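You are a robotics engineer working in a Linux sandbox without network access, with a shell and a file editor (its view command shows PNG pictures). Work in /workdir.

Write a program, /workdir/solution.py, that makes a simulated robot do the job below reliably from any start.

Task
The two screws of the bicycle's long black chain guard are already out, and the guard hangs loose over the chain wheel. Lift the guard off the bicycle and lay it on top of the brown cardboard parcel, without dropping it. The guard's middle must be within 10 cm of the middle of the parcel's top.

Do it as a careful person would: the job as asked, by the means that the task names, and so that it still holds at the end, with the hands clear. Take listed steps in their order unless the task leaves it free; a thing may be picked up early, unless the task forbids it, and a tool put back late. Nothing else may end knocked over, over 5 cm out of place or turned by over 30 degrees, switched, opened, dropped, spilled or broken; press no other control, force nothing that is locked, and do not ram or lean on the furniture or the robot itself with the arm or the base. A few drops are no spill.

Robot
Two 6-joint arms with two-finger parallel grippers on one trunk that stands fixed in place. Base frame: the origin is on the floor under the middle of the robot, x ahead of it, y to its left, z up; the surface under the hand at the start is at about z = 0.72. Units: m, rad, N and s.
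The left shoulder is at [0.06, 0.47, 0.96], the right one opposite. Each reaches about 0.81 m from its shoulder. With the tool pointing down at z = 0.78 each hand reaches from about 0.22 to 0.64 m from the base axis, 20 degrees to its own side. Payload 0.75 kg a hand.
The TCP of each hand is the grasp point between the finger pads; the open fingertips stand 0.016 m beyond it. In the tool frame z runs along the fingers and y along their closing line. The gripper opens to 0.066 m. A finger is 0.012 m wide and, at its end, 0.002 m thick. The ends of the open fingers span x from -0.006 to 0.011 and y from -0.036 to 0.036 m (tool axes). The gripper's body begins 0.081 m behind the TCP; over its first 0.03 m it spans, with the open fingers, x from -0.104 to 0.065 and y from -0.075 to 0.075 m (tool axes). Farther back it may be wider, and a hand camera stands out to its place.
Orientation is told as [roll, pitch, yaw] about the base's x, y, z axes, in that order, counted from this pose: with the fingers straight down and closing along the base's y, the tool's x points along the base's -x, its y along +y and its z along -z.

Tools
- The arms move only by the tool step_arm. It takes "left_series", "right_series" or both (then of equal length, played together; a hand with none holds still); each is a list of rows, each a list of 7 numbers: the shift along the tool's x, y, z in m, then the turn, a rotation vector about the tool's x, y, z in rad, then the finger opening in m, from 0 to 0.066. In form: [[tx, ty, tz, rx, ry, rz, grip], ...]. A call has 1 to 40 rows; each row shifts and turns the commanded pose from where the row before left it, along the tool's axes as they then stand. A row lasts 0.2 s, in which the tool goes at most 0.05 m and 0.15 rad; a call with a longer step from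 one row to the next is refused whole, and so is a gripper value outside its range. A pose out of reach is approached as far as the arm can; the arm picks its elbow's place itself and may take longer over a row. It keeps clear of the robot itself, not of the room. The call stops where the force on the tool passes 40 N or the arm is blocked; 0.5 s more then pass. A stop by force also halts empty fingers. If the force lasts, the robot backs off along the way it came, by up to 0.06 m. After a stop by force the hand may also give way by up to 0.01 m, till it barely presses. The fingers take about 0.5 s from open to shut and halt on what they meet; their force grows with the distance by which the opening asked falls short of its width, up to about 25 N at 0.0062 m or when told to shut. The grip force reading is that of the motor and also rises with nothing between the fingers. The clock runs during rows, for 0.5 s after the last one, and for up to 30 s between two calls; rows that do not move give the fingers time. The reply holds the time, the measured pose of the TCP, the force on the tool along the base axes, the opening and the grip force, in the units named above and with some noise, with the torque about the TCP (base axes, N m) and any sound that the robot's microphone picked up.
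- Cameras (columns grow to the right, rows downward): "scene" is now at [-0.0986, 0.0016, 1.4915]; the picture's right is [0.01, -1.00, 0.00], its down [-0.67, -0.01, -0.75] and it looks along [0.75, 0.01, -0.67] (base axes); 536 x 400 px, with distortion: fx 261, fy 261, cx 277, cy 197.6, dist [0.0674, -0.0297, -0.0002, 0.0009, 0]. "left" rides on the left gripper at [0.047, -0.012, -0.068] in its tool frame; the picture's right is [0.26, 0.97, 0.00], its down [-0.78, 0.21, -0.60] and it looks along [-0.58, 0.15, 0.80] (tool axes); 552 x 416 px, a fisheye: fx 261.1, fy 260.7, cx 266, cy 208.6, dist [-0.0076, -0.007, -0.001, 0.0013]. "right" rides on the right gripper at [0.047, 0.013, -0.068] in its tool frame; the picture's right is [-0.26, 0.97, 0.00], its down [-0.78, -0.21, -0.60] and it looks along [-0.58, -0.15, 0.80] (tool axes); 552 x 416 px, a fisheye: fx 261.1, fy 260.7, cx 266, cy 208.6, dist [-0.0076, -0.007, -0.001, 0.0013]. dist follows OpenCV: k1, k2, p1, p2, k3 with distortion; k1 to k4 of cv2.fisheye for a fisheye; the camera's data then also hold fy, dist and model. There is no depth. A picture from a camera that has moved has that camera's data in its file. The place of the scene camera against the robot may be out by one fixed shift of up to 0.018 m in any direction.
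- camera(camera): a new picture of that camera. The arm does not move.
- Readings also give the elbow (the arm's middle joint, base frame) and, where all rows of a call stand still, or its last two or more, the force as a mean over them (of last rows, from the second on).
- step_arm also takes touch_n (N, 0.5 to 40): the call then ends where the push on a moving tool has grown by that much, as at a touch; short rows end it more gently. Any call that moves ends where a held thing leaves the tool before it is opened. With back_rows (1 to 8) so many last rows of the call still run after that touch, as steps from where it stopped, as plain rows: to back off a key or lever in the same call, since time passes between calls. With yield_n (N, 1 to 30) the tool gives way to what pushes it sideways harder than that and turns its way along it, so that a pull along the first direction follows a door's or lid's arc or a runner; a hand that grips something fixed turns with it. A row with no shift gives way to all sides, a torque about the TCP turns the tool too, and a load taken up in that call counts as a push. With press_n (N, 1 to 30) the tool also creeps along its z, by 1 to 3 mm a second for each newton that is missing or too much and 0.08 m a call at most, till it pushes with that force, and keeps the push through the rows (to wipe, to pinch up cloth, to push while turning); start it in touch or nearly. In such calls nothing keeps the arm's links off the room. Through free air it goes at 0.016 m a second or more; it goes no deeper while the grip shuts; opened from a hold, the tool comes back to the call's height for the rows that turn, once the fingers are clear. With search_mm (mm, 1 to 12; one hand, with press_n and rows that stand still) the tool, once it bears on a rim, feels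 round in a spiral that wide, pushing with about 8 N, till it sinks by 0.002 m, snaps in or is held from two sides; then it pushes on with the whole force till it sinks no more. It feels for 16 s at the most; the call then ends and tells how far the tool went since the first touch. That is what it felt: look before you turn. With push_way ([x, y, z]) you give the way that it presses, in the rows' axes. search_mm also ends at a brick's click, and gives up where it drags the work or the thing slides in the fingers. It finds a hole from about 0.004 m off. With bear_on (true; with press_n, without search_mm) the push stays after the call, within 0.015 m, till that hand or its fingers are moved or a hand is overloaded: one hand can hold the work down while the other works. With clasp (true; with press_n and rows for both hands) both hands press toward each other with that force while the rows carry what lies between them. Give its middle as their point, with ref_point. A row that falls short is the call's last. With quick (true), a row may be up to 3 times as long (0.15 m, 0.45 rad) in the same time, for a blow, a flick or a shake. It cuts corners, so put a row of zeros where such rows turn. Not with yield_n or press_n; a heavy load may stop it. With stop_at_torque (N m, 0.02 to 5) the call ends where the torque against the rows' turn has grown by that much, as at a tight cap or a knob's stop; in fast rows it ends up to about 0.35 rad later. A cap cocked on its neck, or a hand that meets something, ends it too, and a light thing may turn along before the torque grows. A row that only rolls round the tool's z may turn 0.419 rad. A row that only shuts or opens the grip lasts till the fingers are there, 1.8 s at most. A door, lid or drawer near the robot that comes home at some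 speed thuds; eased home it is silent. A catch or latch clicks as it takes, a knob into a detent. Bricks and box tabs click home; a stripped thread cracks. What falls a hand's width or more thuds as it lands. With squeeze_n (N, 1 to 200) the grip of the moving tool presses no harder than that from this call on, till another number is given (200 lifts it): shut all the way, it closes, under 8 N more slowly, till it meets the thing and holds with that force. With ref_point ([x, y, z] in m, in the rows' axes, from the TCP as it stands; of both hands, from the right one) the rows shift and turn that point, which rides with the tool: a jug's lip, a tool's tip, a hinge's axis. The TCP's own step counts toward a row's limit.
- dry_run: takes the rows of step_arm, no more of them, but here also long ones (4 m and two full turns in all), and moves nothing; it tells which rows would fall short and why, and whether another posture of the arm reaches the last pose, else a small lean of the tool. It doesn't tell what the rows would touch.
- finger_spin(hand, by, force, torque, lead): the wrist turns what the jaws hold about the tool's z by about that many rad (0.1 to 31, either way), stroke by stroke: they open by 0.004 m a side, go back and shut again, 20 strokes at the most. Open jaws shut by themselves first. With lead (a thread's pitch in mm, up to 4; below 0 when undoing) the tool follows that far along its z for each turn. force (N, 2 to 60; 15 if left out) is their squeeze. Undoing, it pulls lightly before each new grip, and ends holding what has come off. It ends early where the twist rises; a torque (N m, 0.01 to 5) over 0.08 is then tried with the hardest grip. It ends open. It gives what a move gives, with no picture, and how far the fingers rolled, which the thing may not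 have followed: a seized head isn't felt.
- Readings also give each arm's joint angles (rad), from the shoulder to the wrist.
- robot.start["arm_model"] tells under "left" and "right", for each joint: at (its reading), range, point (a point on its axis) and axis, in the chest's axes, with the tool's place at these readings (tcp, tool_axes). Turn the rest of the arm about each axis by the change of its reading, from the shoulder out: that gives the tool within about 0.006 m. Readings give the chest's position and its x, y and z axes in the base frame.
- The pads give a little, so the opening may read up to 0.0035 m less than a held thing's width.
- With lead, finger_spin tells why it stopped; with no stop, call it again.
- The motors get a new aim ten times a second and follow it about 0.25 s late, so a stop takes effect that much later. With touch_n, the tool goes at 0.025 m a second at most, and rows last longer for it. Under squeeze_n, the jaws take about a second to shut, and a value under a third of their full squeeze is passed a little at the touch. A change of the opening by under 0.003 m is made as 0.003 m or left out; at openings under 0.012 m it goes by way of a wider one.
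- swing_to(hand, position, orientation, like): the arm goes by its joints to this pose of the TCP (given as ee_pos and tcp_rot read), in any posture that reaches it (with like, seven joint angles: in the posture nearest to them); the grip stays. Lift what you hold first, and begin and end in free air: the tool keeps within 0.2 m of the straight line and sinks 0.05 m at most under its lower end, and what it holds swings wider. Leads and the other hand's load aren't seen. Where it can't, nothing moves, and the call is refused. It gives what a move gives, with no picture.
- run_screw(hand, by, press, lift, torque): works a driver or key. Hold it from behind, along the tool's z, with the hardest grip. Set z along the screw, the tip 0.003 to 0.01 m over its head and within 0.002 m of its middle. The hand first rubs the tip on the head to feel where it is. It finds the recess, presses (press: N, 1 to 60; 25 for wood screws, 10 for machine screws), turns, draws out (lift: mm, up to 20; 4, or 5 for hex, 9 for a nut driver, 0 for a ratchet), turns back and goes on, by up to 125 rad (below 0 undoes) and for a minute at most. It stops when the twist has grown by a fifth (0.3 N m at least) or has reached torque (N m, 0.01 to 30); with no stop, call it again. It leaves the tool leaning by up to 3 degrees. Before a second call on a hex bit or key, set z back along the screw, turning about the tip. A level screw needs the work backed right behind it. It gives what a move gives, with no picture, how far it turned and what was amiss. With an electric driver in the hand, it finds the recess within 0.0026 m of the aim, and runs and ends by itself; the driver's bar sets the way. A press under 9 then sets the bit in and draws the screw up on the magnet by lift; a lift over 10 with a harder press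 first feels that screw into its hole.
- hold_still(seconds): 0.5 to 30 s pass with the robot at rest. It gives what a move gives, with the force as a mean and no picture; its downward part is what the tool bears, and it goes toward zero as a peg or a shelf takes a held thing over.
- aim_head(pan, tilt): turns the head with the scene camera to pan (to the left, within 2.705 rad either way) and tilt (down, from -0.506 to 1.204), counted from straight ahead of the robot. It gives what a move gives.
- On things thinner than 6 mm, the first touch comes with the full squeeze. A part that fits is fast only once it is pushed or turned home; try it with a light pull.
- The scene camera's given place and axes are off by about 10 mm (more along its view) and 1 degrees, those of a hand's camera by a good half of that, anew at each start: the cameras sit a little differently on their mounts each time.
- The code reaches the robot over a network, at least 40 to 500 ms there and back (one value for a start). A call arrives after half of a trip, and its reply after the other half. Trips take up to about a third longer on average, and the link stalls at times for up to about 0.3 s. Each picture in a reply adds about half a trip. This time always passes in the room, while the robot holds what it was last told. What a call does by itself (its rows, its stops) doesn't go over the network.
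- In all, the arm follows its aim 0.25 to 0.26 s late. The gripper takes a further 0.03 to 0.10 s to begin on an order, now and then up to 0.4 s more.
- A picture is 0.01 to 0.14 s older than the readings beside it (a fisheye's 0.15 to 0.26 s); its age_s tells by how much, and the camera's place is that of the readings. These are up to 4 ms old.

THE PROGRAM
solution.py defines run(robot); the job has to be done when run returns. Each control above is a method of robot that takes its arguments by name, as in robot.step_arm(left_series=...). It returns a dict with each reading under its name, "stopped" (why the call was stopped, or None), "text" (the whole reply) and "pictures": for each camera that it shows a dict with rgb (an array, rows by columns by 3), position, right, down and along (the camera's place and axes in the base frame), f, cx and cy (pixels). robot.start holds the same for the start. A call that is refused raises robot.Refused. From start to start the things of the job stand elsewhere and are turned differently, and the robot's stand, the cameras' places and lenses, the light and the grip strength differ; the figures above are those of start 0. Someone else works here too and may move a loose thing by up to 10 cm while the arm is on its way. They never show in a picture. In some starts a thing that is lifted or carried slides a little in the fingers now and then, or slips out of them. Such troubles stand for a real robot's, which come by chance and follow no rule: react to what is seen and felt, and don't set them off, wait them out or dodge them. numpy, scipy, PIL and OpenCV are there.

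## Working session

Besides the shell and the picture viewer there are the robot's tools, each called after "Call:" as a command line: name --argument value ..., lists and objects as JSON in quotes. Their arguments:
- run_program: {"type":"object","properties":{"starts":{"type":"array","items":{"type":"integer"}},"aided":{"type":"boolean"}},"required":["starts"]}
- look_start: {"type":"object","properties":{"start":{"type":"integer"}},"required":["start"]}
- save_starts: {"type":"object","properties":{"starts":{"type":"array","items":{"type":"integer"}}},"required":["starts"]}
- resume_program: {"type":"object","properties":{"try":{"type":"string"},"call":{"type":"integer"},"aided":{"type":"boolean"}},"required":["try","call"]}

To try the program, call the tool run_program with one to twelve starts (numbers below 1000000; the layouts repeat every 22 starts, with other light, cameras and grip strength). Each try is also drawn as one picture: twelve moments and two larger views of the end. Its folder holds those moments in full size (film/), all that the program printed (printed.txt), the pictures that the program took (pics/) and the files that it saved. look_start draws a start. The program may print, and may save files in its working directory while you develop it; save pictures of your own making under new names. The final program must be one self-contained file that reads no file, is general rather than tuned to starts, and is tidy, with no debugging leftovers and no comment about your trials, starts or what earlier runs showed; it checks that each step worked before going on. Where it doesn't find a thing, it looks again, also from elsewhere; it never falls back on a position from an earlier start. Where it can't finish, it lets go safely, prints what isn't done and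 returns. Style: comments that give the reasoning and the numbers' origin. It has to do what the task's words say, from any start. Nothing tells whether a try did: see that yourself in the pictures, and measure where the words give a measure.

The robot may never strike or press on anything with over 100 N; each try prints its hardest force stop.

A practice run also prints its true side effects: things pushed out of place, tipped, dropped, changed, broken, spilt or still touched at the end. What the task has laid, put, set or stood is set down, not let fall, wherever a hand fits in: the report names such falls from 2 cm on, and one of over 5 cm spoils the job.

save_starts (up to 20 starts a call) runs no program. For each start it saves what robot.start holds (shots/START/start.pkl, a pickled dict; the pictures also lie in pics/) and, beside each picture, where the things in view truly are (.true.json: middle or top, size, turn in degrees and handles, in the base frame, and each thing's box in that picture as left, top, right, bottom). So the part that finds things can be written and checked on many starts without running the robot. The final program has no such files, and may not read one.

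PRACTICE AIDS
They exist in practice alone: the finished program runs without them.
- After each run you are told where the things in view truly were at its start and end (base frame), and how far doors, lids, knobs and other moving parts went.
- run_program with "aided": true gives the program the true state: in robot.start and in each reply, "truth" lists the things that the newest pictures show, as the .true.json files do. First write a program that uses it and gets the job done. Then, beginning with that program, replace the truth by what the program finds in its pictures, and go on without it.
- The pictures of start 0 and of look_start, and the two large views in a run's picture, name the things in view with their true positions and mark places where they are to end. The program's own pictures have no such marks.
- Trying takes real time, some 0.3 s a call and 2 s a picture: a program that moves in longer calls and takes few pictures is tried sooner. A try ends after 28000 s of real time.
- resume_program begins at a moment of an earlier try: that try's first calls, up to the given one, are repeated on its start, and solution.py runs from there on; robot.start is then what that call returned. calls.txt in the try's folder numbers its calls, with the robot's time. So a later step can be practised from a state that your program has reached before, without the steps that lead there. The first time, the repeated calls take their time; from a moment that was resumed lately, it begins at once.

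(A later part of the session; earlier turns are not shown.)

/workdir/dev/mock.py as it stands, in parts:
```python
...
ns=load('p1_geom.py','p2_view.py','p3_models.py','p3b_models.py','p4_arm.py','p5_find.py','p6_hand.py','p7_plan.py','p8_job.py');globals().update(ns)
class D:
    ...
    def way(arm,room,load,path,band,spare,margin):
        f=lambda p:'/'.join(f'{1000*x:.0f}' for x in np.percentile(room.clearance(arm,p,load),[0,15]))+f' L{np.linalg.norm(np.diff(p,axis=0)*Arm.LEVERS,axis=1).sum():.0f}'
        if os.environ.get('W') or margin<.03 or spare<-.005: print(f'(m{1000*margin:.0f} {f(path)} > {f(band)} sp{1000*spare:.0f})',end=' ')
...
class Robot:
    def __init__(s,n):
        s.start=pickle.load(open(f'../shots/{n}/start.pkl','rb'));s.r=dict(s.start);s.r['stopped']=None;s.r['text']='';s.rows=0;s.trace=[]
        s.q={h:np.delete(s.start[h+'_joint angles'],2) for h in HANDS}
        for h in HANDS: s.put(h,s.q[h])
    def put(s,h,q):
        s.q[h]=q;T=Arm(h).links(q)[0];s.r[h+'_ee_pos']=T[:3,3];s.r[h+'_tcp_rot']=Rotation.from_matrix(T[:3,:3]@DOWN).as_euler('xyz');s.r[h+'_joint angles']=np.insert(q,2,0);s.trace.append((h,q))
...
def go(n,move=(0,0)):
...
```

Call:
run_program --starts '[1100,1101,1102,1103,1104,1105,1106,1107,1108,1109,1110]'

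```text
start 1100: the program ran to its end; ended at 121 s after 57 calls; force stops 0; side effects: none; picture: runs/116_start1100/film.png
truly, at the start (base frame, m): chain guard middle [0.605, 0.323, 1.022], turned -92.0 degrees; parcel middle [0.441, -0.056, 0.795], turned 61.0 degrees; rear guard bracket middle [0.599, 0.437, 1.11], turned to 0.0 degrees (shut 0.0, open 0.0); right pedal middle [0.512, 0.332, 0.942], turned to 0.0 degrees (shut 0.0, open 360.0); front wheel middle [0.622, -0.421, 1.063], turned to -0.6 degrees (shut 0.0, open 360.0); rear sprocket middle [0.615, 0.697, 1.112], turned to -2.3 degrees (shut 0.0, open 360.0); rear brake stirrup middle [0.659, 0.342, 1.053], slid to -0.0 (shut 0.0, open 0.004); rear wheel middle [0.662, 0.697, 1.112], turned to 0.0 degrees (shut 0.0, open 360.0); flat screwdriver middle [0.406, -0.474, 0.731], turned -30.0 degrees
truly, at the end (base frame, m): chain guard middle [0.406, -0.063, 0.885], turned -108.0 degrees; parcel middle [0.441, -0.056, 0.795], turned 61.0 degrees; rear guard bracket middle [0.6, 0.437, 1.11], turned to -0.0 degrees (shut 0.0, open 0.0); front wheel middle [0.622, -0.421, 1.063], turned to -0.6 degrees (shut 0.0, open 360.0); right pedal middle [0.512, 0.331, 0.941], turned to 0.0 degrees (shut 0.0, open 360.0); rear brake stirrup middle [0.659, 0.342, 1.053], slid to -0.0 (shut 0.0, open 0.004); flat screwdriver middle [0.406, -0.474, 0.731], turned -30.0 degrees; rear wheel middle [0.662, 0.697, 1.112], turned to 0.0 degrees (shut 0.0, open 360.0)
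truly, parts that move: rear guard bracket turns from 0 (shut) to 0 (open) degrees: 0 at the start, 0 to 0 on the way, -0 at the end; right pedal turns from 0 (shut) to 360 (open) degrees: 0 at the start, 0 to 0 on the way, 0 at the end; front wheel turns from 0 (shut) to 360 (open) degrees: -0.6 at the start, -0.7 to -0.6 on the way, -0.6 at the end; rear sprocket turns from 0 (shut) to 360 (open) degrees: -2.3 at the start, -3.4 to -2.3 on the way, -3.4 at the end; rear brake stirrup slides from 0 (shut) to 4 (open) mm: -0 at the start, -0 to -0 on the way, -0 at the end; rear wheel turns from 0 (shut) to 360 (open) degrees: 0 at the start, 0 to 0 on the way, 0 at the end; pedal crank turns from 0 (shut) to 360 (open) degrees: -1 at the start, -1.4 to -1 on the way, -1.4 at the end; long brake rod slides from -1 (shut) to 5 (open) mm: -0 at the start, -0 to -0 on the way, -0 at the end
The guard lies on the parcel.

start 1101: the program ran to its end; ended at 160 s after 75 calls; force stops 0; side effects: none; picture: runs/116_start1101/film.png
truly, at the start (base frame, m): chain guard middle [0.555, 0.073, 1.022], turned -92.0 degrees; parcel middle [0.374, -0.302, 0.795], turned 119.0 degrees; stand catch middle [0.53, 0.481, 1.092], turned to -0.0 degrees (shut 0.0, open 90.0); rear sprocket middle [0.565, 0.447, 1.112], turned to -2.3 degrees (shut 0.0, open 360.0); rear wheel middle [0.612, 0.447, 1.112], turned to 0.0 degrees (shut 0.0, open 360.0); front wheel middle [0.572, -0.671, 1.063], turned to -0.6 degrees (shut 0.0, open 360.0); rear guard bracket middle [0.549, 0.187, 1.11], turned to 0.0 degrees (shut 0.0, open 0.0); front brake stirrup middle [0.589, -0.498, 1.407], slid to -0.0 (shut 0.0, open 0.004); long brake rod middle [0.589,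 -0.235, 1.269], slid to -0.0 (shut -0.001, open 0.005); upper bell crank middle [0.59, -0.375, 1.423], turned to -0.0 degrees (shut -3.0, open 15.0); bicycle stand middle [0.611, 0.43, 0.887], turned to -0.0 degrees (shut 0.0, open 72.0)
truly, at the end (base frame, m): chain guard middle [0.403, -0.284, 0.885], turned 96.0 degrees; parcel middle [0.374, -0.302, 0.795], turned 119.0 degrees; rear wheel middle [0.612, 0.447, 1.112], turned to 0.0 degrees (shut 0.0, open 360.0); front wheel middle [0.572, -0.671, 1.062], turned to -0.6 degrees (shut 0.0, open 360.0); front brake stirrup middle [0.588, -0.498, 1.406], slid to -0.0 (shut 0.0, open 0.004); rear guard bracket middle [0.549, 0.187, 1.11], turned to -0.0 degrees (shut 0.0, open 0.0); long brake rod middle [0.589, -0.235, 1.269], slid to -0.0 (shut -0.001, open 0.005); upper bell crank middle [0.59, -0.375, 1.423], turned to -0.0 degrees (shut -3.0, open 15.0); front guard bracket middle [0.558, -0.15, 1.087], turned to 0.0 degrees (shut 0.0, open 0.0); bicycle stand middle [0.611, 0.43, 0.887], turned to -0.0 degrees (shut 0.0, open 72.0)
truly, parts that move: stand catch turns from 0 (shut) to 90 (open) degrees: -0 at the start, -0 to -0 on the way, -0 at the end; rear sprocket turns from 0 (shut) to 360 (open) degrees: -2.3 at the start, -3.4 to -2.3 on the way, -3.4 at the end; rear wheel turns from 0 (shut) to 360 (open) degrees: 0 at the start, 0 to 0 on the way, 0 at the end; front wheel turns from 0 (shut) to 360 (open) degrees: -0.6 at the start, -0.6 to -0.6 on the way, -0.6 at the end; rear guard bracket turns from 0 (shut) to 0 (open) degrees: 0 at the start, 0 to 0 on the way, -0 at the end; front brake stirrup slides from 0 (shut) to 4 (open) mm: -0 at the start, -0 to -0 on the way, -0 at the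 end; long brake rod slides from -1 (shut) to 5 (open) mm: -0 at the start, -0 to -0 on the way, -0 at the end; upper bell crank turns from -3 (shut) to 15 (open) degrees: -0 at the start, -0 to -0 on the way, -0 at the end
The guard lies on the parcel.

start 1102: the program ran to its end; ended at 132 s after 55 calls; force stops 0; side effects: none; picture: runs/116_start1102/film.png
truly, at the start (base frame, m): chain guard middle [0.555, 0.273, 1.022], turned -92.0 degrees; parcel middle [0.486, -0.033, 0.795], turned 112.0 degrees; rear guard bracket middle [0.549, 0.387, 1.11], turned to 0.0 degrees (shut 0.0, open 0.0); front wheel middle [0.572, -0.471, 1.063], turned to -0.6 degrees (shut 0.0, open 360.0); stand catch middle [0.53, 0.681, 1.092], turned to -0.0 degrees (shut 0.0, open 90.0); rear sprocket middle [0.565, 0.647, 1.112], turned to -2.3 degrees (shut 0.0, open 360.0); right pedal middle [0.462, 0.282, 0.942], turned to 0.0 degrees (shut 0.0, open 360.0); rear wheel middle [0.612, 0.647, 1.112], turned to 0.0 degrees (shut 0.0, open 360.0); rear brake stirrup middle [0.609, 0.292, 1.053], slid to -0.0 (shut 0.0, open 0.004); front brake stirrup middle [0.589, -0.298, 1.407], slid to -0.0 (shut 0.0, open 0.004); flat screwdriver middle [0.356, -0.524, 0.731], turned -30.0 degrees; bicycle middle [0.612, 0.374, 1.34], turned -90.0 degrees; bicycle stand middle [0.611, 0.63, 0.887], turned to -0.0 degrees (shut 0.0, open 72.0)
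truly, at the end (base frame, m): chain guard middle [0.504, -0.059, 0.885], turned -158.0 degrees; parcel middle [0.486, -0.033, 0.795], turned 112.0 degrees; rear guard bracket middle [0.549, 0.387, 1.11], turned to -0.0 degrees (shut 0.0, open 0.0); front wheel middle [0.571, -0.471, 1.062], turned to -0.6 degrees (shut 0.0, open 360.0); rear sprocket middle [0.565, 0.647, 1.112], turned to -3.6 degrees (shut 0.0, open 360.0); right pedal middle [0.462, 0.281, 0.941], turned to 0.0 degrees (shut 0.0, open 360.0); rear wheel middle [0.611, 0.647, 1.112], turned to 0.0 degrees (shut 0.0, open 360.0); rear brake stirrup middle [0.609, 0.292, 1.053], slid to -0.0 (shut 0.0, open 0.004); spray bottle trigger middle [0.43, -0.783, 0.945], turned to -0.0 degrees (shut 0.0, open 20.0); front brake stirrup middle [0.588, -0.298, 1.406], slid to -0.0 (shut 0.0, open 0.004); flat screwdriver middle [0.356, -0.524, 0.731], turned -30.0 degrees; bicycle middle [0.612, 0.374, 1.34], turned -90.0 degrees
truly, parts that move: rear guard bracket turns from 0 (shut) to 0 (open) degrees: 0 at the start, 0 to 0 on the way, -0 at the end; front wheel turns from 0 (shut) to 360 (open) degrees: -0.6 at the start, -0.6 to -0.6 on the way, -0.6 at the end; stand catch turns from 0 (shut) to 90 (open) degrees: -0 at the start, -0 to -0 on the way, -0 at the end; rear sprocket turns from 0 (shut) to 360 (open) degrees: -2.3 at the start, -3.7 to -2.3 on the way, -3.6 at the end; right pedal turns from 0 (shut) to 360 (open) degrees: 0 at the start, 0 to 0 on the way, 0 at the end; rear wheel turns from 0 (shut) to 360 (open) degrees: 0 at the start, 0 to 0 on the way, 0 at the end; rear brake stirrup slides from 0 (shut) to 4 (open) mm: -0 at the start, -0 to -0 on the way, -0 at the end; front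 brake stirrup slides from 0 (shut) to 4 (open) mm: -0 at the start, -0 to -0 on the way, -0 at the end
The guard lies on the parcel.

start 1103: the program ran to its end; ended at 184 s after 78 calls; force stops 1, the hardest at 40 N; side effects: none; picture: runs/116_start1103/film.png
truly, at the start (base frame, m): chain guard middle [0.705, 0.223, 1.022], turned -92.0 degrees; parcel middle [0.534, -0.097, 0.795], turned 102.0 degrees; stand catch middle [0.68, 0.631, 1.092], turned to -0.0 degrees (shut 0.0, open 90.0); rear guard bracket middle [0.699, 0.337, 1.11], turned to 0.0 degrees (shut 0.0, open 0.0); front wheel middle [0.722, -0.521, 1.063], turned to -0.6 degrees (shut 0.0, open 360.0); rear sprocket middle [0.715, 0.597, 1.112], turned to -2.3 degrees (shut 0.0, open 360.0); right pedal middle [0.612, 0.232, 0.942], turned to 0.0 degrees (shut 0.0, open 360.0)
truly, at the end (base frame, m): chain guard middle [0.564, -0.101, 0.885], turned 146.0 degrees; parcel middle [0.534, -0.097, 0.795], turned 102.0 degrees; stand catch middle [0.68, 0.631, 1.092], turned to -0.0 degrees (shut 0.0, open 90.0); rear guard bracket middle [0.699, 0.337, 1.11], turned to -0.0 degrees (shut 0.0, open 0.0); front wheel middle [0.721, -0.521, 1.062], turned to -0.6 degrees (shut 0.0, open 360.0); rear sprocket middle [0.715, 0.597, 1.112], turned to -4.5 degrees (shut 0.0, open 360.0)
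truly, parts that move: stand catch turns from 0 (shut) to 90 (open) degrees: -0 at the start, -0 to -0 on the way, -0 at the end; rear guard bracket turns from 0 (shut) to 0 (open) degrees: 0 at the start, 0 to 0 on the way, -0 at the end; front wheel turns from 0 (shut) to 360 (open) degrees: -0.6 at the start, -0.6 to -0.6 on the way, -0.6 at the end; rear sprocket turns from 0 (shut) to 360 (open) degrees: -2.3 at the start, -4.6 to -2.3 on the way, -4.5 at the end; right pedal turns from 0 (shut) to 360 (open) degrees: 0 at the start, 0 to 0 on the way, 0 at the end; rear brake stirrup slides from 0 (shut) to 4 (open) mm: -0 at the start, -0 to -0 on the way, -0 at the end; rear wheel turns from 0 (shut) to 360 (open) degrees: 0 at the start, 0 to 0 on the way, 0 at the end; pedal crank turns from 0 (shut) to 360 (open) degrees: -1 at the start, -1.9 to -1 on the way, -1.9 at the end
The guard lies on the parcel.

start 1104: the program did not end by itself; ended at 110 s after 53 calls; force stops 3, the hardest at 40 N; side effects: chain guard is still touched; picture: runs/116_start1104/film.png
truly, at the start (base frame, m): chain guard middle [0.605, 0.123, 1.022], turned -92.0 degrees; parcel middle [0.456, -0.118, 0.795], turned 30.0 degrees; stand catch middle [0.58, 0.531, 1.092], turned to -0.0 degrees (shut 0.0, open 90.0); rear sprocket middle [0.615, 0.497, 1.112], turned to -2.3 degrees (shut 0.0, open 360.0); rear wheel middle [0.662, 0.497, 1.112], turned to 0.0 degrees (shut 0.0, open 360.0); front wheel middle [0.622, -0.621, 1.063], turned to -0.6 degrees (shut 0.0, open 360.0); rear guard bracket middle [0.599, 0.237, 1.11], turned to 0.0 degrees (shut 0.0, open 0.0); front brake stirrup middle [0.639, -0.448, 1.407], slid to -0.0 (shut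 0.0, open 0.004)
truly, at the end (base frame, m): chain guard middle [0.411, -0.086, 1.186], turned -128.0 degrees; parcel middle [0.456, -0.118, 0.795], turned 30.0 degrees; long brake rod middle [0.639, -0.185, 1.269], slid to -0.0 (shut -0.001, open 0.005); pedal crank middle [0.649, -0.003, 1.058], turned to -1.5 degrees (shut 0.0, open 360.0); right pedal middle [0.512, 0.131, 0.941], turned to 0.0 degrees (shut 0.0, open 360.0); rear guard bracket middle [0.599, 0.237, 1.11], turned to -0.0 degrees (shut 0.0, open 0.0); rear brake stirrup middle [0.659, 0.142, 1.053], slid to -0.0 (shut 0.0, open 0.004); upper bell crank middle [0.64, -0.325, 1.423], turned to -0.0 degrees (shut -3.0, open 15.0); bicycle middle [0.662, 0.224, 1.34], turned -90.0 degrees; front brake lever middle [0.546, -0.17, 1.609], turned to -0.0 degrees (shut 0.0, open 14.0); left pedal middle [0.811, -0.137, 1.175], turned to 0.0 degrees (shut 0.0, open 360.0); front brake stirrup middle [0.639, -0.448, 1.406], slid to -0.0 (shut 0.0, open 0.004)
truly, parts that move: stand catch turns from 0 (shut) to 90 (open) degrees: -0 at the start, -0 to -0 on the way, -0 at the end; rear sprocket turns from 0 (shut) to 360 (open) degrees: -2.3 at the start, -3.6 to -2.3 on the way, -3.5 at the end; rear wheel turns from 0 (shut) to 360 (open) degrees: 0 at the start, 0 to 0 on the way, 0 at the end; front wheel turns from 0 (shut) to 360 (open) degrees: -0.6 at the start, -0.6 to -0.6 on the way, -0.6 at the end; rear guard bracket turns from 0 (shut) to 0 (open) degrees: 0 at the start, 0 to 0 on the way, -0 at the end; front brake stirrup slides from 0 (shut) to 4 (open) mm: -0 at the start, -0 to -0 on the way, -0 at the end; right pedal turns from 0 (shut) to 360 (open) degrees: 0 at the start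, 0 to 0 on the way, 0 at the end; bicycle stand turns from 0 (shut) to 72 (open) degrees: -0 at the start, -0 to -0 on the way, -0 at the end

start 1105: the program ran to its end; ended at 132 s after 61 calls; force stops 2, the hardest at 40 N; side effects: none; picture: runs/116_start1105/film.png
truly, at the start (base frame, m): chain guard middle [0.657, -0.129, 1.022], turned -137.0 degrees; parcel middle [0.402, -0.173, 0.795], turned -128.0 degrees; long brake rod middle [0.462, -0.371, 1.269], slid to -0.0 (shut -0.001, open 0.005); front wheel middle [0.142, -0.667, 1.063], turned to -0.6 degrees (shut 0.0, open 360.0); left pedal middle [0.618, -0.459, 1.174], turned to 0.0 degrees (shut 0.0, open 360.0); pedal crank middle [0.598, -0.249, 1.058], turned to -1.0 degrees (shut 0.0, open 360.0); handlebar middle [0.37, -0.516, 1.536], turned to -41.6 degrees (shut -62.0, open 62.0)
truly, at the end (base frame, m): chain guard middle [0.413, -0.165, 0.885], turned -98.0 degrees; parcel middle [0.402, -0.173, 0.795], turned -129.0 degrees; long brake rod middle [0.462, -0.37, 1.269], slid to -0.0 (shut -0.001, open 0.005); front guard bracket middle [0.5, -0.288, 1.087], turned to 0.0 degrees (shut 0.0, open 0.0); lower bell crank middle [0.545, -0.285, 1.101], turned to -0.0 degrees (shut -1.0, open 5.0); front brake stirrup middle [0.276, -0.555, 1.406], slid to -0.0 (shut 0.0, open 0.004); front wheel middle [0.142, -0.666, 1.062], turned to -0.6 degrees (shut 0.0, open 360.0); pedal crank middle [0.598, -0.249, 1.058], turned to -19.2 degrees (shut 0.0, open 360.0); left pedal middle [0.648, -0.428, 1.211], turned to 0.0 degrees (shut 0.0, open 360.0); handlebar middle [0.369, -0.515, 1.536], turned to -41.9 degrees (shut -62.0, open 62.0)
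truly, parts that move: long brake rod slides from -1 (shut) to 5 (open) mm: -0 at the start, -0 to -0 on the way, -0 at the end; front wheel turns from 0 (shut) to 360 (open) degrees: -0.6 at the start, -0.6 to -0.6 on the way, -0.6 at the end; left pedal turns from 0 (shut) to 360 (open) degrees: 0 at the start, 0 to 0 on the way, 0 at the end; pedal crank turns from 0 (shut) to 360 (open) degrees: -1 at the start, -19.2 to -1 on the way, -19.2 at the end; handlebar turns from -62 (shut) to 62 (open) degrees: -41.6 at the start, -41.9 to -41.6 on the way, -41.9 at the end; right pedal turns from 0 (shut) to 360 (open) degrees: 0 at the start, 0 to 0 on the way, 0 at the end; rear brake stirrup slides from 0 (shut) to 4 (open) mm: -0 at the start, -0 to -0 on the way, -0 at the end; rear guard bracket turns from 0 (shut) to 0 (open) degrees: 0 at the start, 0 to 0 on the way, -0 at the end
The guard lies on the parcel.

start 1106: the program ran to its end; ended at 211 s after 91 calls; force stops 1, the hardest at 40 N; side effects: none; picture: runs/116_start1106/film.png
truly, at the start (base frame, m): chain guard middle [0.655, 0.273, 1.022], turned -92.0 degrees; parcel middle [0.466, -0.122, 0.795], turned -155.0 degrees; rear guard bracket middle [0.649, 0.387, 1.11], turned to 0.0 degrees (shut 0.0, open 0.0); front wheel middle [0.672, -0.471, 1.063], turned to -0.6 degrees (shut 0.0, open 360.0); right pedal middle [0.562, 0.282, 0.942], turned to 0.0 degrees (shut 0.0, open 360.0); stand catch middle [0.63, 0.681, 1.092], turned to -0.0 degrees (shut 0.0, open 90.0); rear sprocket middle [0.665, 0.647, 1.112], turned to -2.3 degrees (shut 0.0, open 360.0); flat screwdriver middle [0.456, -0.524, 0.731], turned -30.0 degrees; rear wheel middle [0.712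, 0.647, 1.112], turned to 0.0 degrees (shut 0.0, open 360.0)
truly, at the end (base frame, m): chain guard middle [0.436, -0.132, 0.885], turned -144.0 degrees; parcel middle [0.466, -0.122, 0.795], turned -155.0 degrees; rear guard bracket middle [0.649, 0.387, 1.11], turned to -0.0 degrees (shut 0.0, open 0.0); front wheel middle [0.672, -0.471, 1.062], turned to -0.6 degrees (shut 0.0, open 360.0); right pedal middle [0.562, 0.281, 0.941], turned to 0.0 degrees (shut 0.0, open 360.0); spray bottle trigger middle [0.53, -0.783, 0.945], turned to -0.0 degrees (shut 0.0, open 20.0)
truly, parts that move: rear guard bracket turns from 0 (shut) to 0 (open) degrees: 0 at the start, 0 to 0 on the way, -0 at the end; front wheel turns from 0 (shut) to 360 (open) degrees: -0.6 at the start, -0.6 to -0.6 on the way, -0.6 at the end; right pedal turns from 0 (shut) to 360 (open) degrees: 0 at the start, 0 to 0 on the way, 0 at the end; stand catch turns from 0 (shut) to 90 (open) degrees: -0 at the start, -0 to -0 on the way, -0 at the end; rear sprocket turns from 0 (shut) to 360 (open) degrees: -2.3 at the start, -3.7 to -2.3 on the way, -3.7 at the end; rear wheel turns from 0 (shut) to 360 (open) degrees: 0 at the start, 0 to 0 on the way, 0 at the end; rear brake stirrup slides from 0 (shut) to 4 (open) mm: -0 at the start, -0 to -0 on the way, -0 at the end; pedal crank turns from 0 (shut) to 360 (open) degrees: -1 at the start, -1.6 to -1 on the way, -1.5 at the end
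Setback: the arm stopped: out of reach
The guard lies on the parcel.

start 1107: the program ran to its end; ended at 214 s after 77 calls; force stops 0; side effects: none; picture: runs/116_start1107/film.png
truly, at the start (base frame, m): chain guard middle [0.624, 0.162, 1.022], turned -47.0 degrees; parcel middle [0.685, -0.166, 0.795], turned -137.0 degrees; bicycle stand middle [0.411, 0.453, 0.887], turned to -0.0 degrees (shut 0.0, open 72.0); brown rag middle [0.467, 0.345, 0.735], its own corners [[0.486, 0.395, 0.721], [0.418, 0.438, 0.72], [0.439, 0.34, 0.721], [0.545, 0.351, 0.722]], 25% lying open; short screw middle [0.585, 0.376, 0.724], turned -15.0 degrees; brass valve nut middle [0.591, 0.427, 0.723], turned -35.0 degrees; stand catch middle [0.317, 0.432, 1.092], turned to -0.0 degrees (shut 0.0, open 90.0); pliers handle middle [0.637, 0.335, 0.729], turned to -0.0 degrees (shut -13.0, open 22.0); combination pliers middle [0.651, 0.36, 0.728], turned -45.0 degrees; rear sprocket middle [0.366, 0.433, 1.112], turned to -2.3 degrees (shut 0.0, open 360.0); rear wheel middle [0.399, 0.466, 1.112], turned to 0.0 degrees (shut 0.0, open 360.0); right pedal middle [0.552, 0.102, 0.942], turned to 0.0 degrees (shut 0.0, open 360.0)
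truly, at the end (base frame, m): chain guard middle [0.673, -0.166, 0.885], turned 124.0 degrees; parcel middle [0.685, -0.166, 0.795], turned -137.0 degrees; rear sprocket middle [0.366, 0.432, 1.112], turned to -3.5 degrees (shut 0.0, open 360.0); rear wheel middle [0.399, 0.466, 1.112], turned to 0.0 degrees (shut 0.0, open 360.0); rear guard bracket middle [0.539, 0.238, 1.11], turned to -0.0 degrees (shut 0.0, open 0.0); bicycle stand middle [0.411, 0.453, 0.887], turned to -0.0 degrees (shut 0.0, open 72.0); rear brake stirrup middle [0.649, 0.213, 1.053], slid to -0.0 (shut 0.0, open 0.004); right pedal middle [0.553, 0.101, 0.941], turned to 0.0 degrees (shut 0.0, open 360.0)
truly, parts that move: bicycle stand turns from 0 (shut) to 72 (open) degrees: -0 at the start, -0 to -0 on the way, -0 at the end; stand catch turns from 0 (shut) to 90 (open) degrees: -0 at the start, -0 to -0 on the way, -0 at the end; pliers handle turns from -13 (shut) to 22 (open) degrees: -0 at the start, -0 to -0 on the way, -0 at the end; rear sprocket turns from 0 (shut) to 360 (open) degrees: -2.3 at the start, -3.6 to -2.3 on the way, -3.5 at the end; rear wheel turns from 0 (shut) to 360 (open) degrees: 0 at the start, 0 to 0 on the way, 0 at the end; right pedal turns from 0 (shut) to 360 (open) degrees: 0 at the start, 0 to 0 on the way, 0 at the end; rear guard bracket turns from 0 (shut) to 0 (open) degrees: 0 at the start, 0 to 0 on the way, -0 at the end; rear brake stirrup slides from 0 (shut) to 4 (open) mm: -0 at the start, -0 to -0 on the way, -0 at the end
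The guard lies on the parcel.

start 1108: the program ran to its end; ended at 111 s after 44 calls; force stops 0; side effects: none; picture: runs/116_start1108/film.png
truly, at the start (base frame, m): chain guard middle [0.452, -0.411, 0.905], turned -146.0 degrees; parcel middle [0.578, -0.226, 0.795], turned -111.0 degrees; front guard bracket middle [0.395, -0.534, 1.087], turned to -0.0 degrees (shut 0.0, open 0.0); long brake rod middle [0.357, -0.616, 1.269], slid to -0.0 (shut -0.001, open 0.005); pedal crank middle [0.493, -0.494, 1.058], turned to -54.6 degrees (shut 0.0, open 360.0); right pedal middle [0.387, -0.407, 0.88], turned to 56.1 degrees (shut 0.0, open 360.0); rear brake stirrup middle [0.603, -0.399, 1.053], slid to -0.0 (shut 0.0, open 0.004); left pedal middle [0.617, -0.599, 1.236], turned to 0.4 degrees (shut 0.0, open 360.0); rear guard bracket middle [0.628, -0.289, 1.11], turned to -0.0 degrees (shut 0.0, open 0.0); bicycle middle [0.663, -0.343, 1.34], turned -135.0 degrees
truly, at the end (base frame, m): chain guard middle [0.566, -0.199, 0.885], turned -94.0 degrees; parcel middle [0.578, -0.226, 0.795], turned -111.0 degrees; front guard bracket middle [0.395, -0.534, 1.087], turned to -0.0 degrees (shut 0.0, open 0.0); long brake rod middle [0.357, -0.616, 1.269], slid to -0.0 (shut -0.001, open 0.005); pedal crank middle [0.493, -0.494, 1.058], turned to -54.6 degrees (shut 0.0, open 360.0); right pedal middle [0.387, -0.407, 0.881], turned to 56.0 degrees (shut 0.0, open 360.0); rear brake stirrup middle [0.603, -0.399, 1.053], slid to -0.0 (shut 0.0, open 0.004); left pedal middle [0.618, -0.599, 1.236], turned to 0.4 degrees (shut 0.0, open 360.0); rear guard bracket middle [0.629, -0.289, 1.11], turned to -0.0 degrees (shut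 0.0, open 0.0); bicycle middle [0.663, -0.343, 1.34], turned -135.0 degrees
truly, parts that move: front guard bracket turns from 0 (shut) to 0 (open) degrees: -0 at the start, -0 to -0 on the way, -0 at the end; long brake rod slides from -1 (shut) to 5 (open) mm: -0 at the start, -0 to -0 on the way, -0 at the end; pedal crank turns from 0 (shut) to 360 (open) degrees: -54.6 at the start, -54.6 to -54.6 on the way, -54.6 at the end; right pedal turns from 0 (shut) to 360 (open) degrees: 56.1 at the start, 56 to 56.1 on the way, 56 at the end; rear brake stirrup slides from 0 (shut) to 4 (open) mm: -0 at the start, -0 to -0 on the way, -0 at the end; left pedal turns from 0 (shut) to 360 (open) degrees: 0.4 at the start, 0.4 to 0.4 on the way, 0.4 at the end; rear guard bracket turns from 0 (shut) to 0 (open) degrees: -0 at the start, -0 to -0 on the way, -0 at the end; pliers handle turns from -13 (shut) to 22 (open) degrees: -0 at the start, -0 to -0 on the way, -0 at the end
The guard lies on the parcel.

start 1109: the program ran to its end; ended at 126 s after 56 calls; force stops 0; side effects: none; picture: runs/116_start1109/film.png
truly, at the start (base frame, m): chain guard middle [0.705, 0.223, 1.022], turned -92.0 degrees; parcel middle [0.556, -0.077, 0.795], turned -148.0 degrees; stand catch middle [0.68, 0.631, 1.092], turned to -0.0 degrees (shut 0.0, open 90.0); rear guard bracket middle [0.699, 0.337, 1.11], turned to 0.0 degrees (shut 0.0, open 0.0); front wheel middle [0.722, -0.521, 1.063], turned to -0.6 degrees (shut 0.0, open 360.0); rear sprocket middle [0.715, 0.597, 1.112], turned to -2.3 degrees (shut 0.0, open 360.0); right pedal middle [0.612, 0.232, 0.942], turned to 0.0 degrees (shut 0.0, open 360.0)
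truly, at the end (base frame, m): chain guard middle [0.548, -0.069, 0.885], turned -127.0 degrees; parcel middle [0.556, -0.077, 0.795], turned -148.0 degrees; stand catch middle [0.68, 0.631, 1.092], turned to -0.0 degrees (shut 0.0, open 90.0); rear guard bracket middle [0.699, 0.337, 1.11], turned to -0.0 degrees (shut 0.0, open 0.0); front wheel middle [0.722, -0.521, 1.062], turned to -0.6 degrees (shut 0.0, open 360.0); rear sprocket middle [0.715, 0.597, 1.112], turned to -4.6 degrees (shut 0.0, open 360.0)
truly, parts that move: stand catch turns from 0 (shut) to 90 (open) degrees: -0 at the start, -0 to -0 on the way, -0 at the end; rear guard bracket turns from 0 (shut) to 0 (open) degrees: 0 at the start, 0 to 0 on the way, -0 at the end; front wheel turns from 0 (shut) to 360 (open) degrees: -0.6 at the start, -0.6 to -0.6 on the way, -0.6 at the end; rear sprocket turns from 0 (shut) to 360 (open) degrees: -2.3 at the start, -4.7 to -2.3 on the way, -4.6 at the end; right pedal turns from 0 (shut) to 360 (open) degrees: 0 at the start, 0 to 0 on the way, 0 at the end; rear brake stirrup slides from 0 (shut) to 4 (open) mm: -0 at the start, -0 to -0 on the way, -0 at the end; rear wheel turns from 0 (shut) to 360 (open) degrees: 0 at the start, 0 to 0 on the way, 0 at the end; pedal crank turns from 0 (shut) to 360 (open) degrees: -1 at the start, -2 to -1 on the way, -1.9 at the end
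The guard lies on the parcel.

start 1110: the program ran to its end; ended at 124 s after 54 calls; force stops 0; side effects: none; picture: runs/116_start1110/film.png
truly, at the start (base frame, m): chain guard middle [0.605, 0.323, 1.022], turned -92.0 degrees; parcel middle [0.463, -0.063, 0.795], turned -39.0 degrees; rear guard bracket middle [0.599, 0.437, 1.11], turned to 0.0 degrees (shut 0.0, open 0.0); right pedal middle [0.512, 0.332, 0.942], turned to 0.0 degrees (shut 0.0, open 360.0); front wheel middle [0.622, -0.421, 1.063], turned to -0.6 degrees (shut 0.0, open 360.0); rear sprocket middle [0.615, 0.697, 1.112], turned to -2.3 degrees (shut 0.0, open 360.0); rear brake stirrup middle [0.659, 0.342, 1.053], slid to -0.0 (shut 0.0, open 0.004); rear wheel middle [0.662, 0.697, 1.112], turned to 0.0 degrees (shut 0.0, open 360.0); flat screwdriver middle [0.406, -0.474, 0.731], turned -30.0 degrees
truly, at the end (base frame, m): chain guard middle [0.473, -0.074, 0.885], turned -116.0 degrees; parcel middle [0.463, -0.063, 0.795], turned -39.0 degrees; rear guard bracket middle [0.599, 0.437, 1.11], turned to -0.0 degrees (shut 0.0, open 0.0); front wheel middle [0.622, -0.421, 1.062], turned to -0.6 degrees (shut 0.0, open 360.0); right pedal middle [0.512, 0.33, 0.941], turned to 0.0 degrees (shut 0.0, open 360.0); rear sprocket middle [0.615, 0.697, 1.112], turned to -3.9 degrees (shut 0.0, open 360.0); rear brake stirrup middle [0.659, 0.342, 1.053], slid to -0.0 (shut 0.0, open 0.004); flat screwdriver middle [0.406, -0.474, 0.731], turned -30.0 degrees; rear wheel middle [0.662, 0.697, 1.112], turned to 0.0 degrees (shut 0.0, open 360.0)
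truly, parts that move: rear guard bracket turns from 0 (shut) to 0 (open) degrees: 0 at the start, 0 to 0 on the way, -0 at the end; right pedal turns from 0 (shut) to 360 (open) degrees: 0 at the start, 0 to 0 on the way, 0 at the end; front wheel turns from 0 (shut) to 360 (open) degrees: -0.6 at the start, -0.7 to -0.6 on the way, -0.6 at the end; rear sprocket turns from 0 (shut) to 360 (open) degrees: -2.3 at the start, -3.9 to -2.3 on the way, -3.9 at the end; rear brake stirrup slides from 0 (shut) to 4 (open) mm: -0 at the start, -0 to -0 on the way, -0 at the end; rear wheel turns from 0 (shut) to 360 (open) degrees: 0 at the start, 0 to 0 on the way, 0 at the end; pedal crank turns from 0 (shut) to 360 (open) degrees: -1 at the start, -1.6 to -1 on the way, -1.6 at the end; stand catch turns from 0 (shut) to 90 (open) degrees: -0 at the start, -0 to -0 on the way, -0 at the end
The guard lies on the parcel.
```

```bash
cd /workdir/runs; ls -la 116_start1104 116_start1104/pics; cat 116_start1104/printed.txt; tail -12 116_start1104/calls.txt | cut -c1-300; ls -ld --time-style=full-iso 116_*; free -m; dmesg 2>/dev/null | tail -3
```

```text
116_start1104:
total 1656
drwxr-xr-x   4 agent agent    4096 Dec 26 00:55 .
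drwxr-xr-x 314 agent agent   12288 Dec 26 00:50 ..
-rw-r--r--   1 agent agent     993 Jan  1  1970 calls.txt
drwxr-xr-x   2 agent agent    4096 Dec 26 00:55 film
-rw-r--r--   1 agent agent 1569963 Jan  1  1970 film.png
drwxr-xr-x   2 agent agent    4096 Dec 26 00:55 pics
-rw-r--r--   1 agent agent       0 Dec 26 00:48 printed.txt
-rw-r--r--   1 agent agent   92527 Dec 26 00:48 solution.py

116_start1104/pics:
total 5876
drwxr-xr-x 2 agent agent   4096 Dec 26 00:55 .
drwxr-xr-x 4 agent agent   4096 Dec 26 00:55 ..
-rw-r--r-- 1 agent agent    273 Jan  1  1970 000_left.json
-rw-r--r-- 1 agent agent 349633 Jan  1  1970 000_left.png
-rw-r--r-- 1 agent agent    276 Jan  1  1970 000_right.json
-rw-r--r-- 1 agent agent 360128 Jan  1  1970 000_right.png
-rw-r--r-- 1 agent agent    280 Jan  1  1970 000_scene.json
-rw-r--r-- 1 agent agent 358164 Jan  1  1970 000_scene.png
-rw-r--r-- 1 agent agent    280 Jan  1  1970 001_scene.json
-rw-r--r-- 1 agent agent 357811 Jan  1  1970 001_scene.png
-rw-r--r-- 1 agent agent    280 Jan  1  1970 005_scene.json
-rw-r--r-- 1 agent agent 356934 Jan  1  1970 005_scene.png
-rw-r--r-- 1 agent agent    280 Jan  1  1970 007_scene.json
-rw-r--r-- 1 agent agent 355747 Jan  1  1970 007_scene.png
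-rw-r--r-- 1 agent agent    280 Jan  1  1970 009_scene.json
-rw-r--r-- 1 agent agent 356046 Jan  1  1970 009_scene.png
-rw-r--r-- 1 agent agent    276 Jan  1  1970 011_left.json
-rw-r--r-- 1 agent agent 351451 Jan  1  1970 011_left.png
-rw-r--r-- 1 agent agent    276 Jan  1  1970 014_left.json
-rw-r--r-- 1 agent agent 353123 Jan  1  1970 014_left.png
-rw-r--r-- 1 agent agent    275 Jan  1  1970 018_left.json
-rw-r--r-- 1 agent agent 349382 Jan  1  1970 018_left.png
-rw-r--r-- 1 agent agent    276 Jan  1  1970 021_left.json
-rw-r--r-- 1 agent agent 342629 Jan  1  1970 021_left.png
-rw-r--r-- 1 agent agent    275 Jan  1  1970 044_left.json
-rw-r--r-- 1 agent agent 339068 Jan  1  1970 044_left.png
-rw-r--r-- 1 agent agent    280 Jan  1  1970 046_scene.json
-rw-r--r-- 1 agent agent 344256 Jan  1  1970 046_scene.png
-rw-r--r-- 1 agent agent    275 Jan  1  1970 050_left.json
-rw-r--r-- 1 agent agent 331454 Jan  1  1970 050_left.png
-rw-r--r-- 1 agent agent    276 Jan  1  1970 056_right.json
-rw-r--r-- 1 agent agent 331396 Jan  1  1970 056_right.png
-rw-r--r-- 1 agent agent    276 Jan  1  1970 059_right.json
-rw-r--r-- 1 agent agent 335518 Jan  1  1970 059_right.png
-rw-r--r-- 1 agent agent    274 Jan  1  1970 064_right.json
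-rw-r--r-- 1 agent agent 339417 Jan  1  1970 064_right.png
42 70.9 s camera
43 92.3 s step_arm
44 97.5 s step_arm
45 98.5 s hold_still
46 98.6 s camera
47 101.0 s step_arm
48 102.1 s hold_still
49 102.1 s camera
50 107.7 s step_arm
51 108.7 s step_arm
52 109.7 s hold_still
53 109.8 s camera
drwxr-xr-x 4 agent agent 4096 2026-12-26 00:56:52.694187939 +0000 116_start1100
drwxr-xr-x 4 agent agent 4096 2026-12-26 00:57:40.878185775 +0000 116_start1101
drwxr-xr-x 4 agent agent 4096 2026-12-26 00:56:14.966189633 +0000 116_start1102
drwxr-xr-x 4 agent agent 4096 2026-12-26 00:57:38.262185892 +0000 116_start1103
drwxr-xr-x 4 agent agent 4096 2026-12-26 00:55:34.298191460 +0000 116_start1104
drwxr-xr-x 4 agent agent 4096 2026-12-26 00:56:17.766189507 +0000 116_start1105
drwxr-xr-x 4 agent agent 4096 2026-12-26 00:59:25.014181098 +0000 116_start1106
drwxr-xr-x 4 agent agent 4096 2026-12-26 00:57:38.898185864 +0000 116_start1107
drwxr-xr-x 4 agent agent 4096 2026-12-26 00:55:39.514191225 +0000 116_start1108
drwxr-xr-x 4 agent agent 4096 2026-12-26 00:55:48.950190801 +0000 116_start1109
drwxr-xr-x 4 agent agent 4096 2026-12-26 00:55:51.974190666 +0000 116_start1110
               total        used        free      shared  buff/cache   available
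Mem:            3984         328        3574          13         303        3656
Swap:              0           0           0
```

View /workdir/runs/116_start1104/film.png

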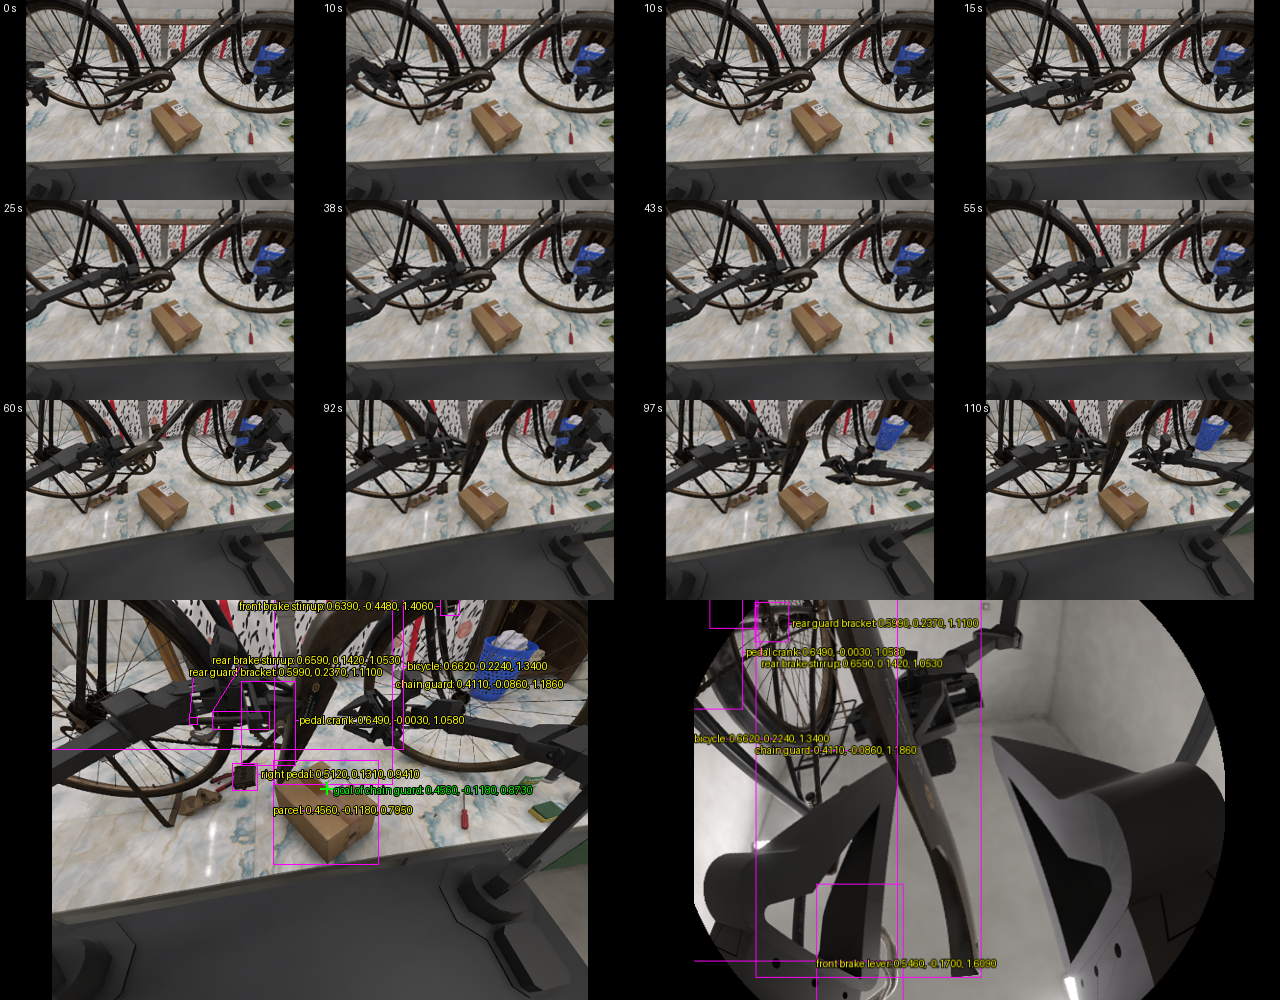

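```bash
cd /workdir/dev; cat > mem2.py <<'E'
from mock import *
import resource,tracemalloc,functools
PEAK={};stack=[]
def wrap(holder,name,get,put):
    f=get(name)
    @functools.wraps(f)
    def g(*a,**k):
        cur,pk=tracemalloc.get_traced_memory()
        if stack: stack[-1]=max(stack[-1],pk)
        tracemalloc.reset_peak();stack.append(0)
        try: return f(*a,**k)
        finally:
            pk=max(stack.pop(),tracemalloc.get_traced_memory()[1])
            if stack: stack[-1]=max(stack[-1],pk)
            o=PEAK.get(name,(0,0));PEAK[name]=(max(o[0],(pk-cur)>>20),max(o[1],pk>>20))
    put(name,g)
print('base MB',resource.getrusage(0).ru_maxrss//1024)
for n in 'align find_bicycle find_parcel find_guard find_crank known_dark rate_places resting_poses best_meeting find_way rate_way_in sampled'.split(): wrap(ns,n,ns.get,ns.__setitem__)
for c,n in (('View','field'),('View','__init__'),('Job','survey'),('Job','pick'),('Job','lay'),('Room','clearance')): wrap(ns[c],n,lambda n:getattr(ns[c],n),lambda n,g:setattr(ns[c],n,g))
tracemalloc.start()
for n in map(int,sys.argv[1:]): go(n);print('peak MB',resource.getrusage(0).ru_maxrss//1024,PEAK)
E
OMP_NUM_THREADS=1 python3 mem2.py 4 8 2>&1 | cut -c1-900
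```

```text
base MB 97
4: crank 221 | pick left E 44 [3.1 3.2 3.8 4.  3.8 4.2] | shut 0.03 | cost 5.5 | meet 2.2 4 [[-0.13, -0.23, 0.96], [-0.21, 0.96, 0.2], [-0.97, -0.18, -0.18], [0.42, -0.08, 1.2]] | shut 0.0106 | cost 2.2 | place c2.2 off45 roll130 | place c2.1 off45 roll130 | gap 0.026 | rows 324 21s
peak MB 392 {'__init__': (16, 18), 'field': (88, 210), 'align': (200, 210), 'sampled': (60, 75), 'find_bicycle': (187, 196), 'find_parcel': (36, 162), 'find_guard': (42, 169), 'known_dark': (0, 135), 'find_crank': (2, 136), 'survey': (249, 251), 'resting_poses': (69, 197), 'clearance': (22, 151), 'rate_places': (69, 197), 'rate_way_in': (9, 143), 'find_way': (5, 133), 'pick': (69, 197), 'best_meeting': (15, 143), 'lay': (69, 196)}
8: crank 280 | pick right F 96 [2.8 3.4 3.  3.3 3.4 3.4] | shut 0.0046 | cost 2.3 | place c2.3 off40 roll180 | place c2.1 off40 roll180 | gap 0.017 | rows 152 17s
peak MB 476 {'__init__': (16, 146), 'field': (88, 337), 'align': (200, 337), 'sampled': (60, 272), 'find_bicycle': (187, 323), 'find_parcel': (36, 289), 'find_guard': (42, 296), 'known_dark': (0, 255), 'find_crank': (2, 138), 'survey': (249, 323), 'resting_poses': (69, 197), 'clearance': (22, 151), 'rate_places': (69, 197), 'rate_way_in': (9, 143), 'find_way': (5, 134), 'pick': (69, 197), 'best_meeting': (15, 143), 'lay': (69, 196)}
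```

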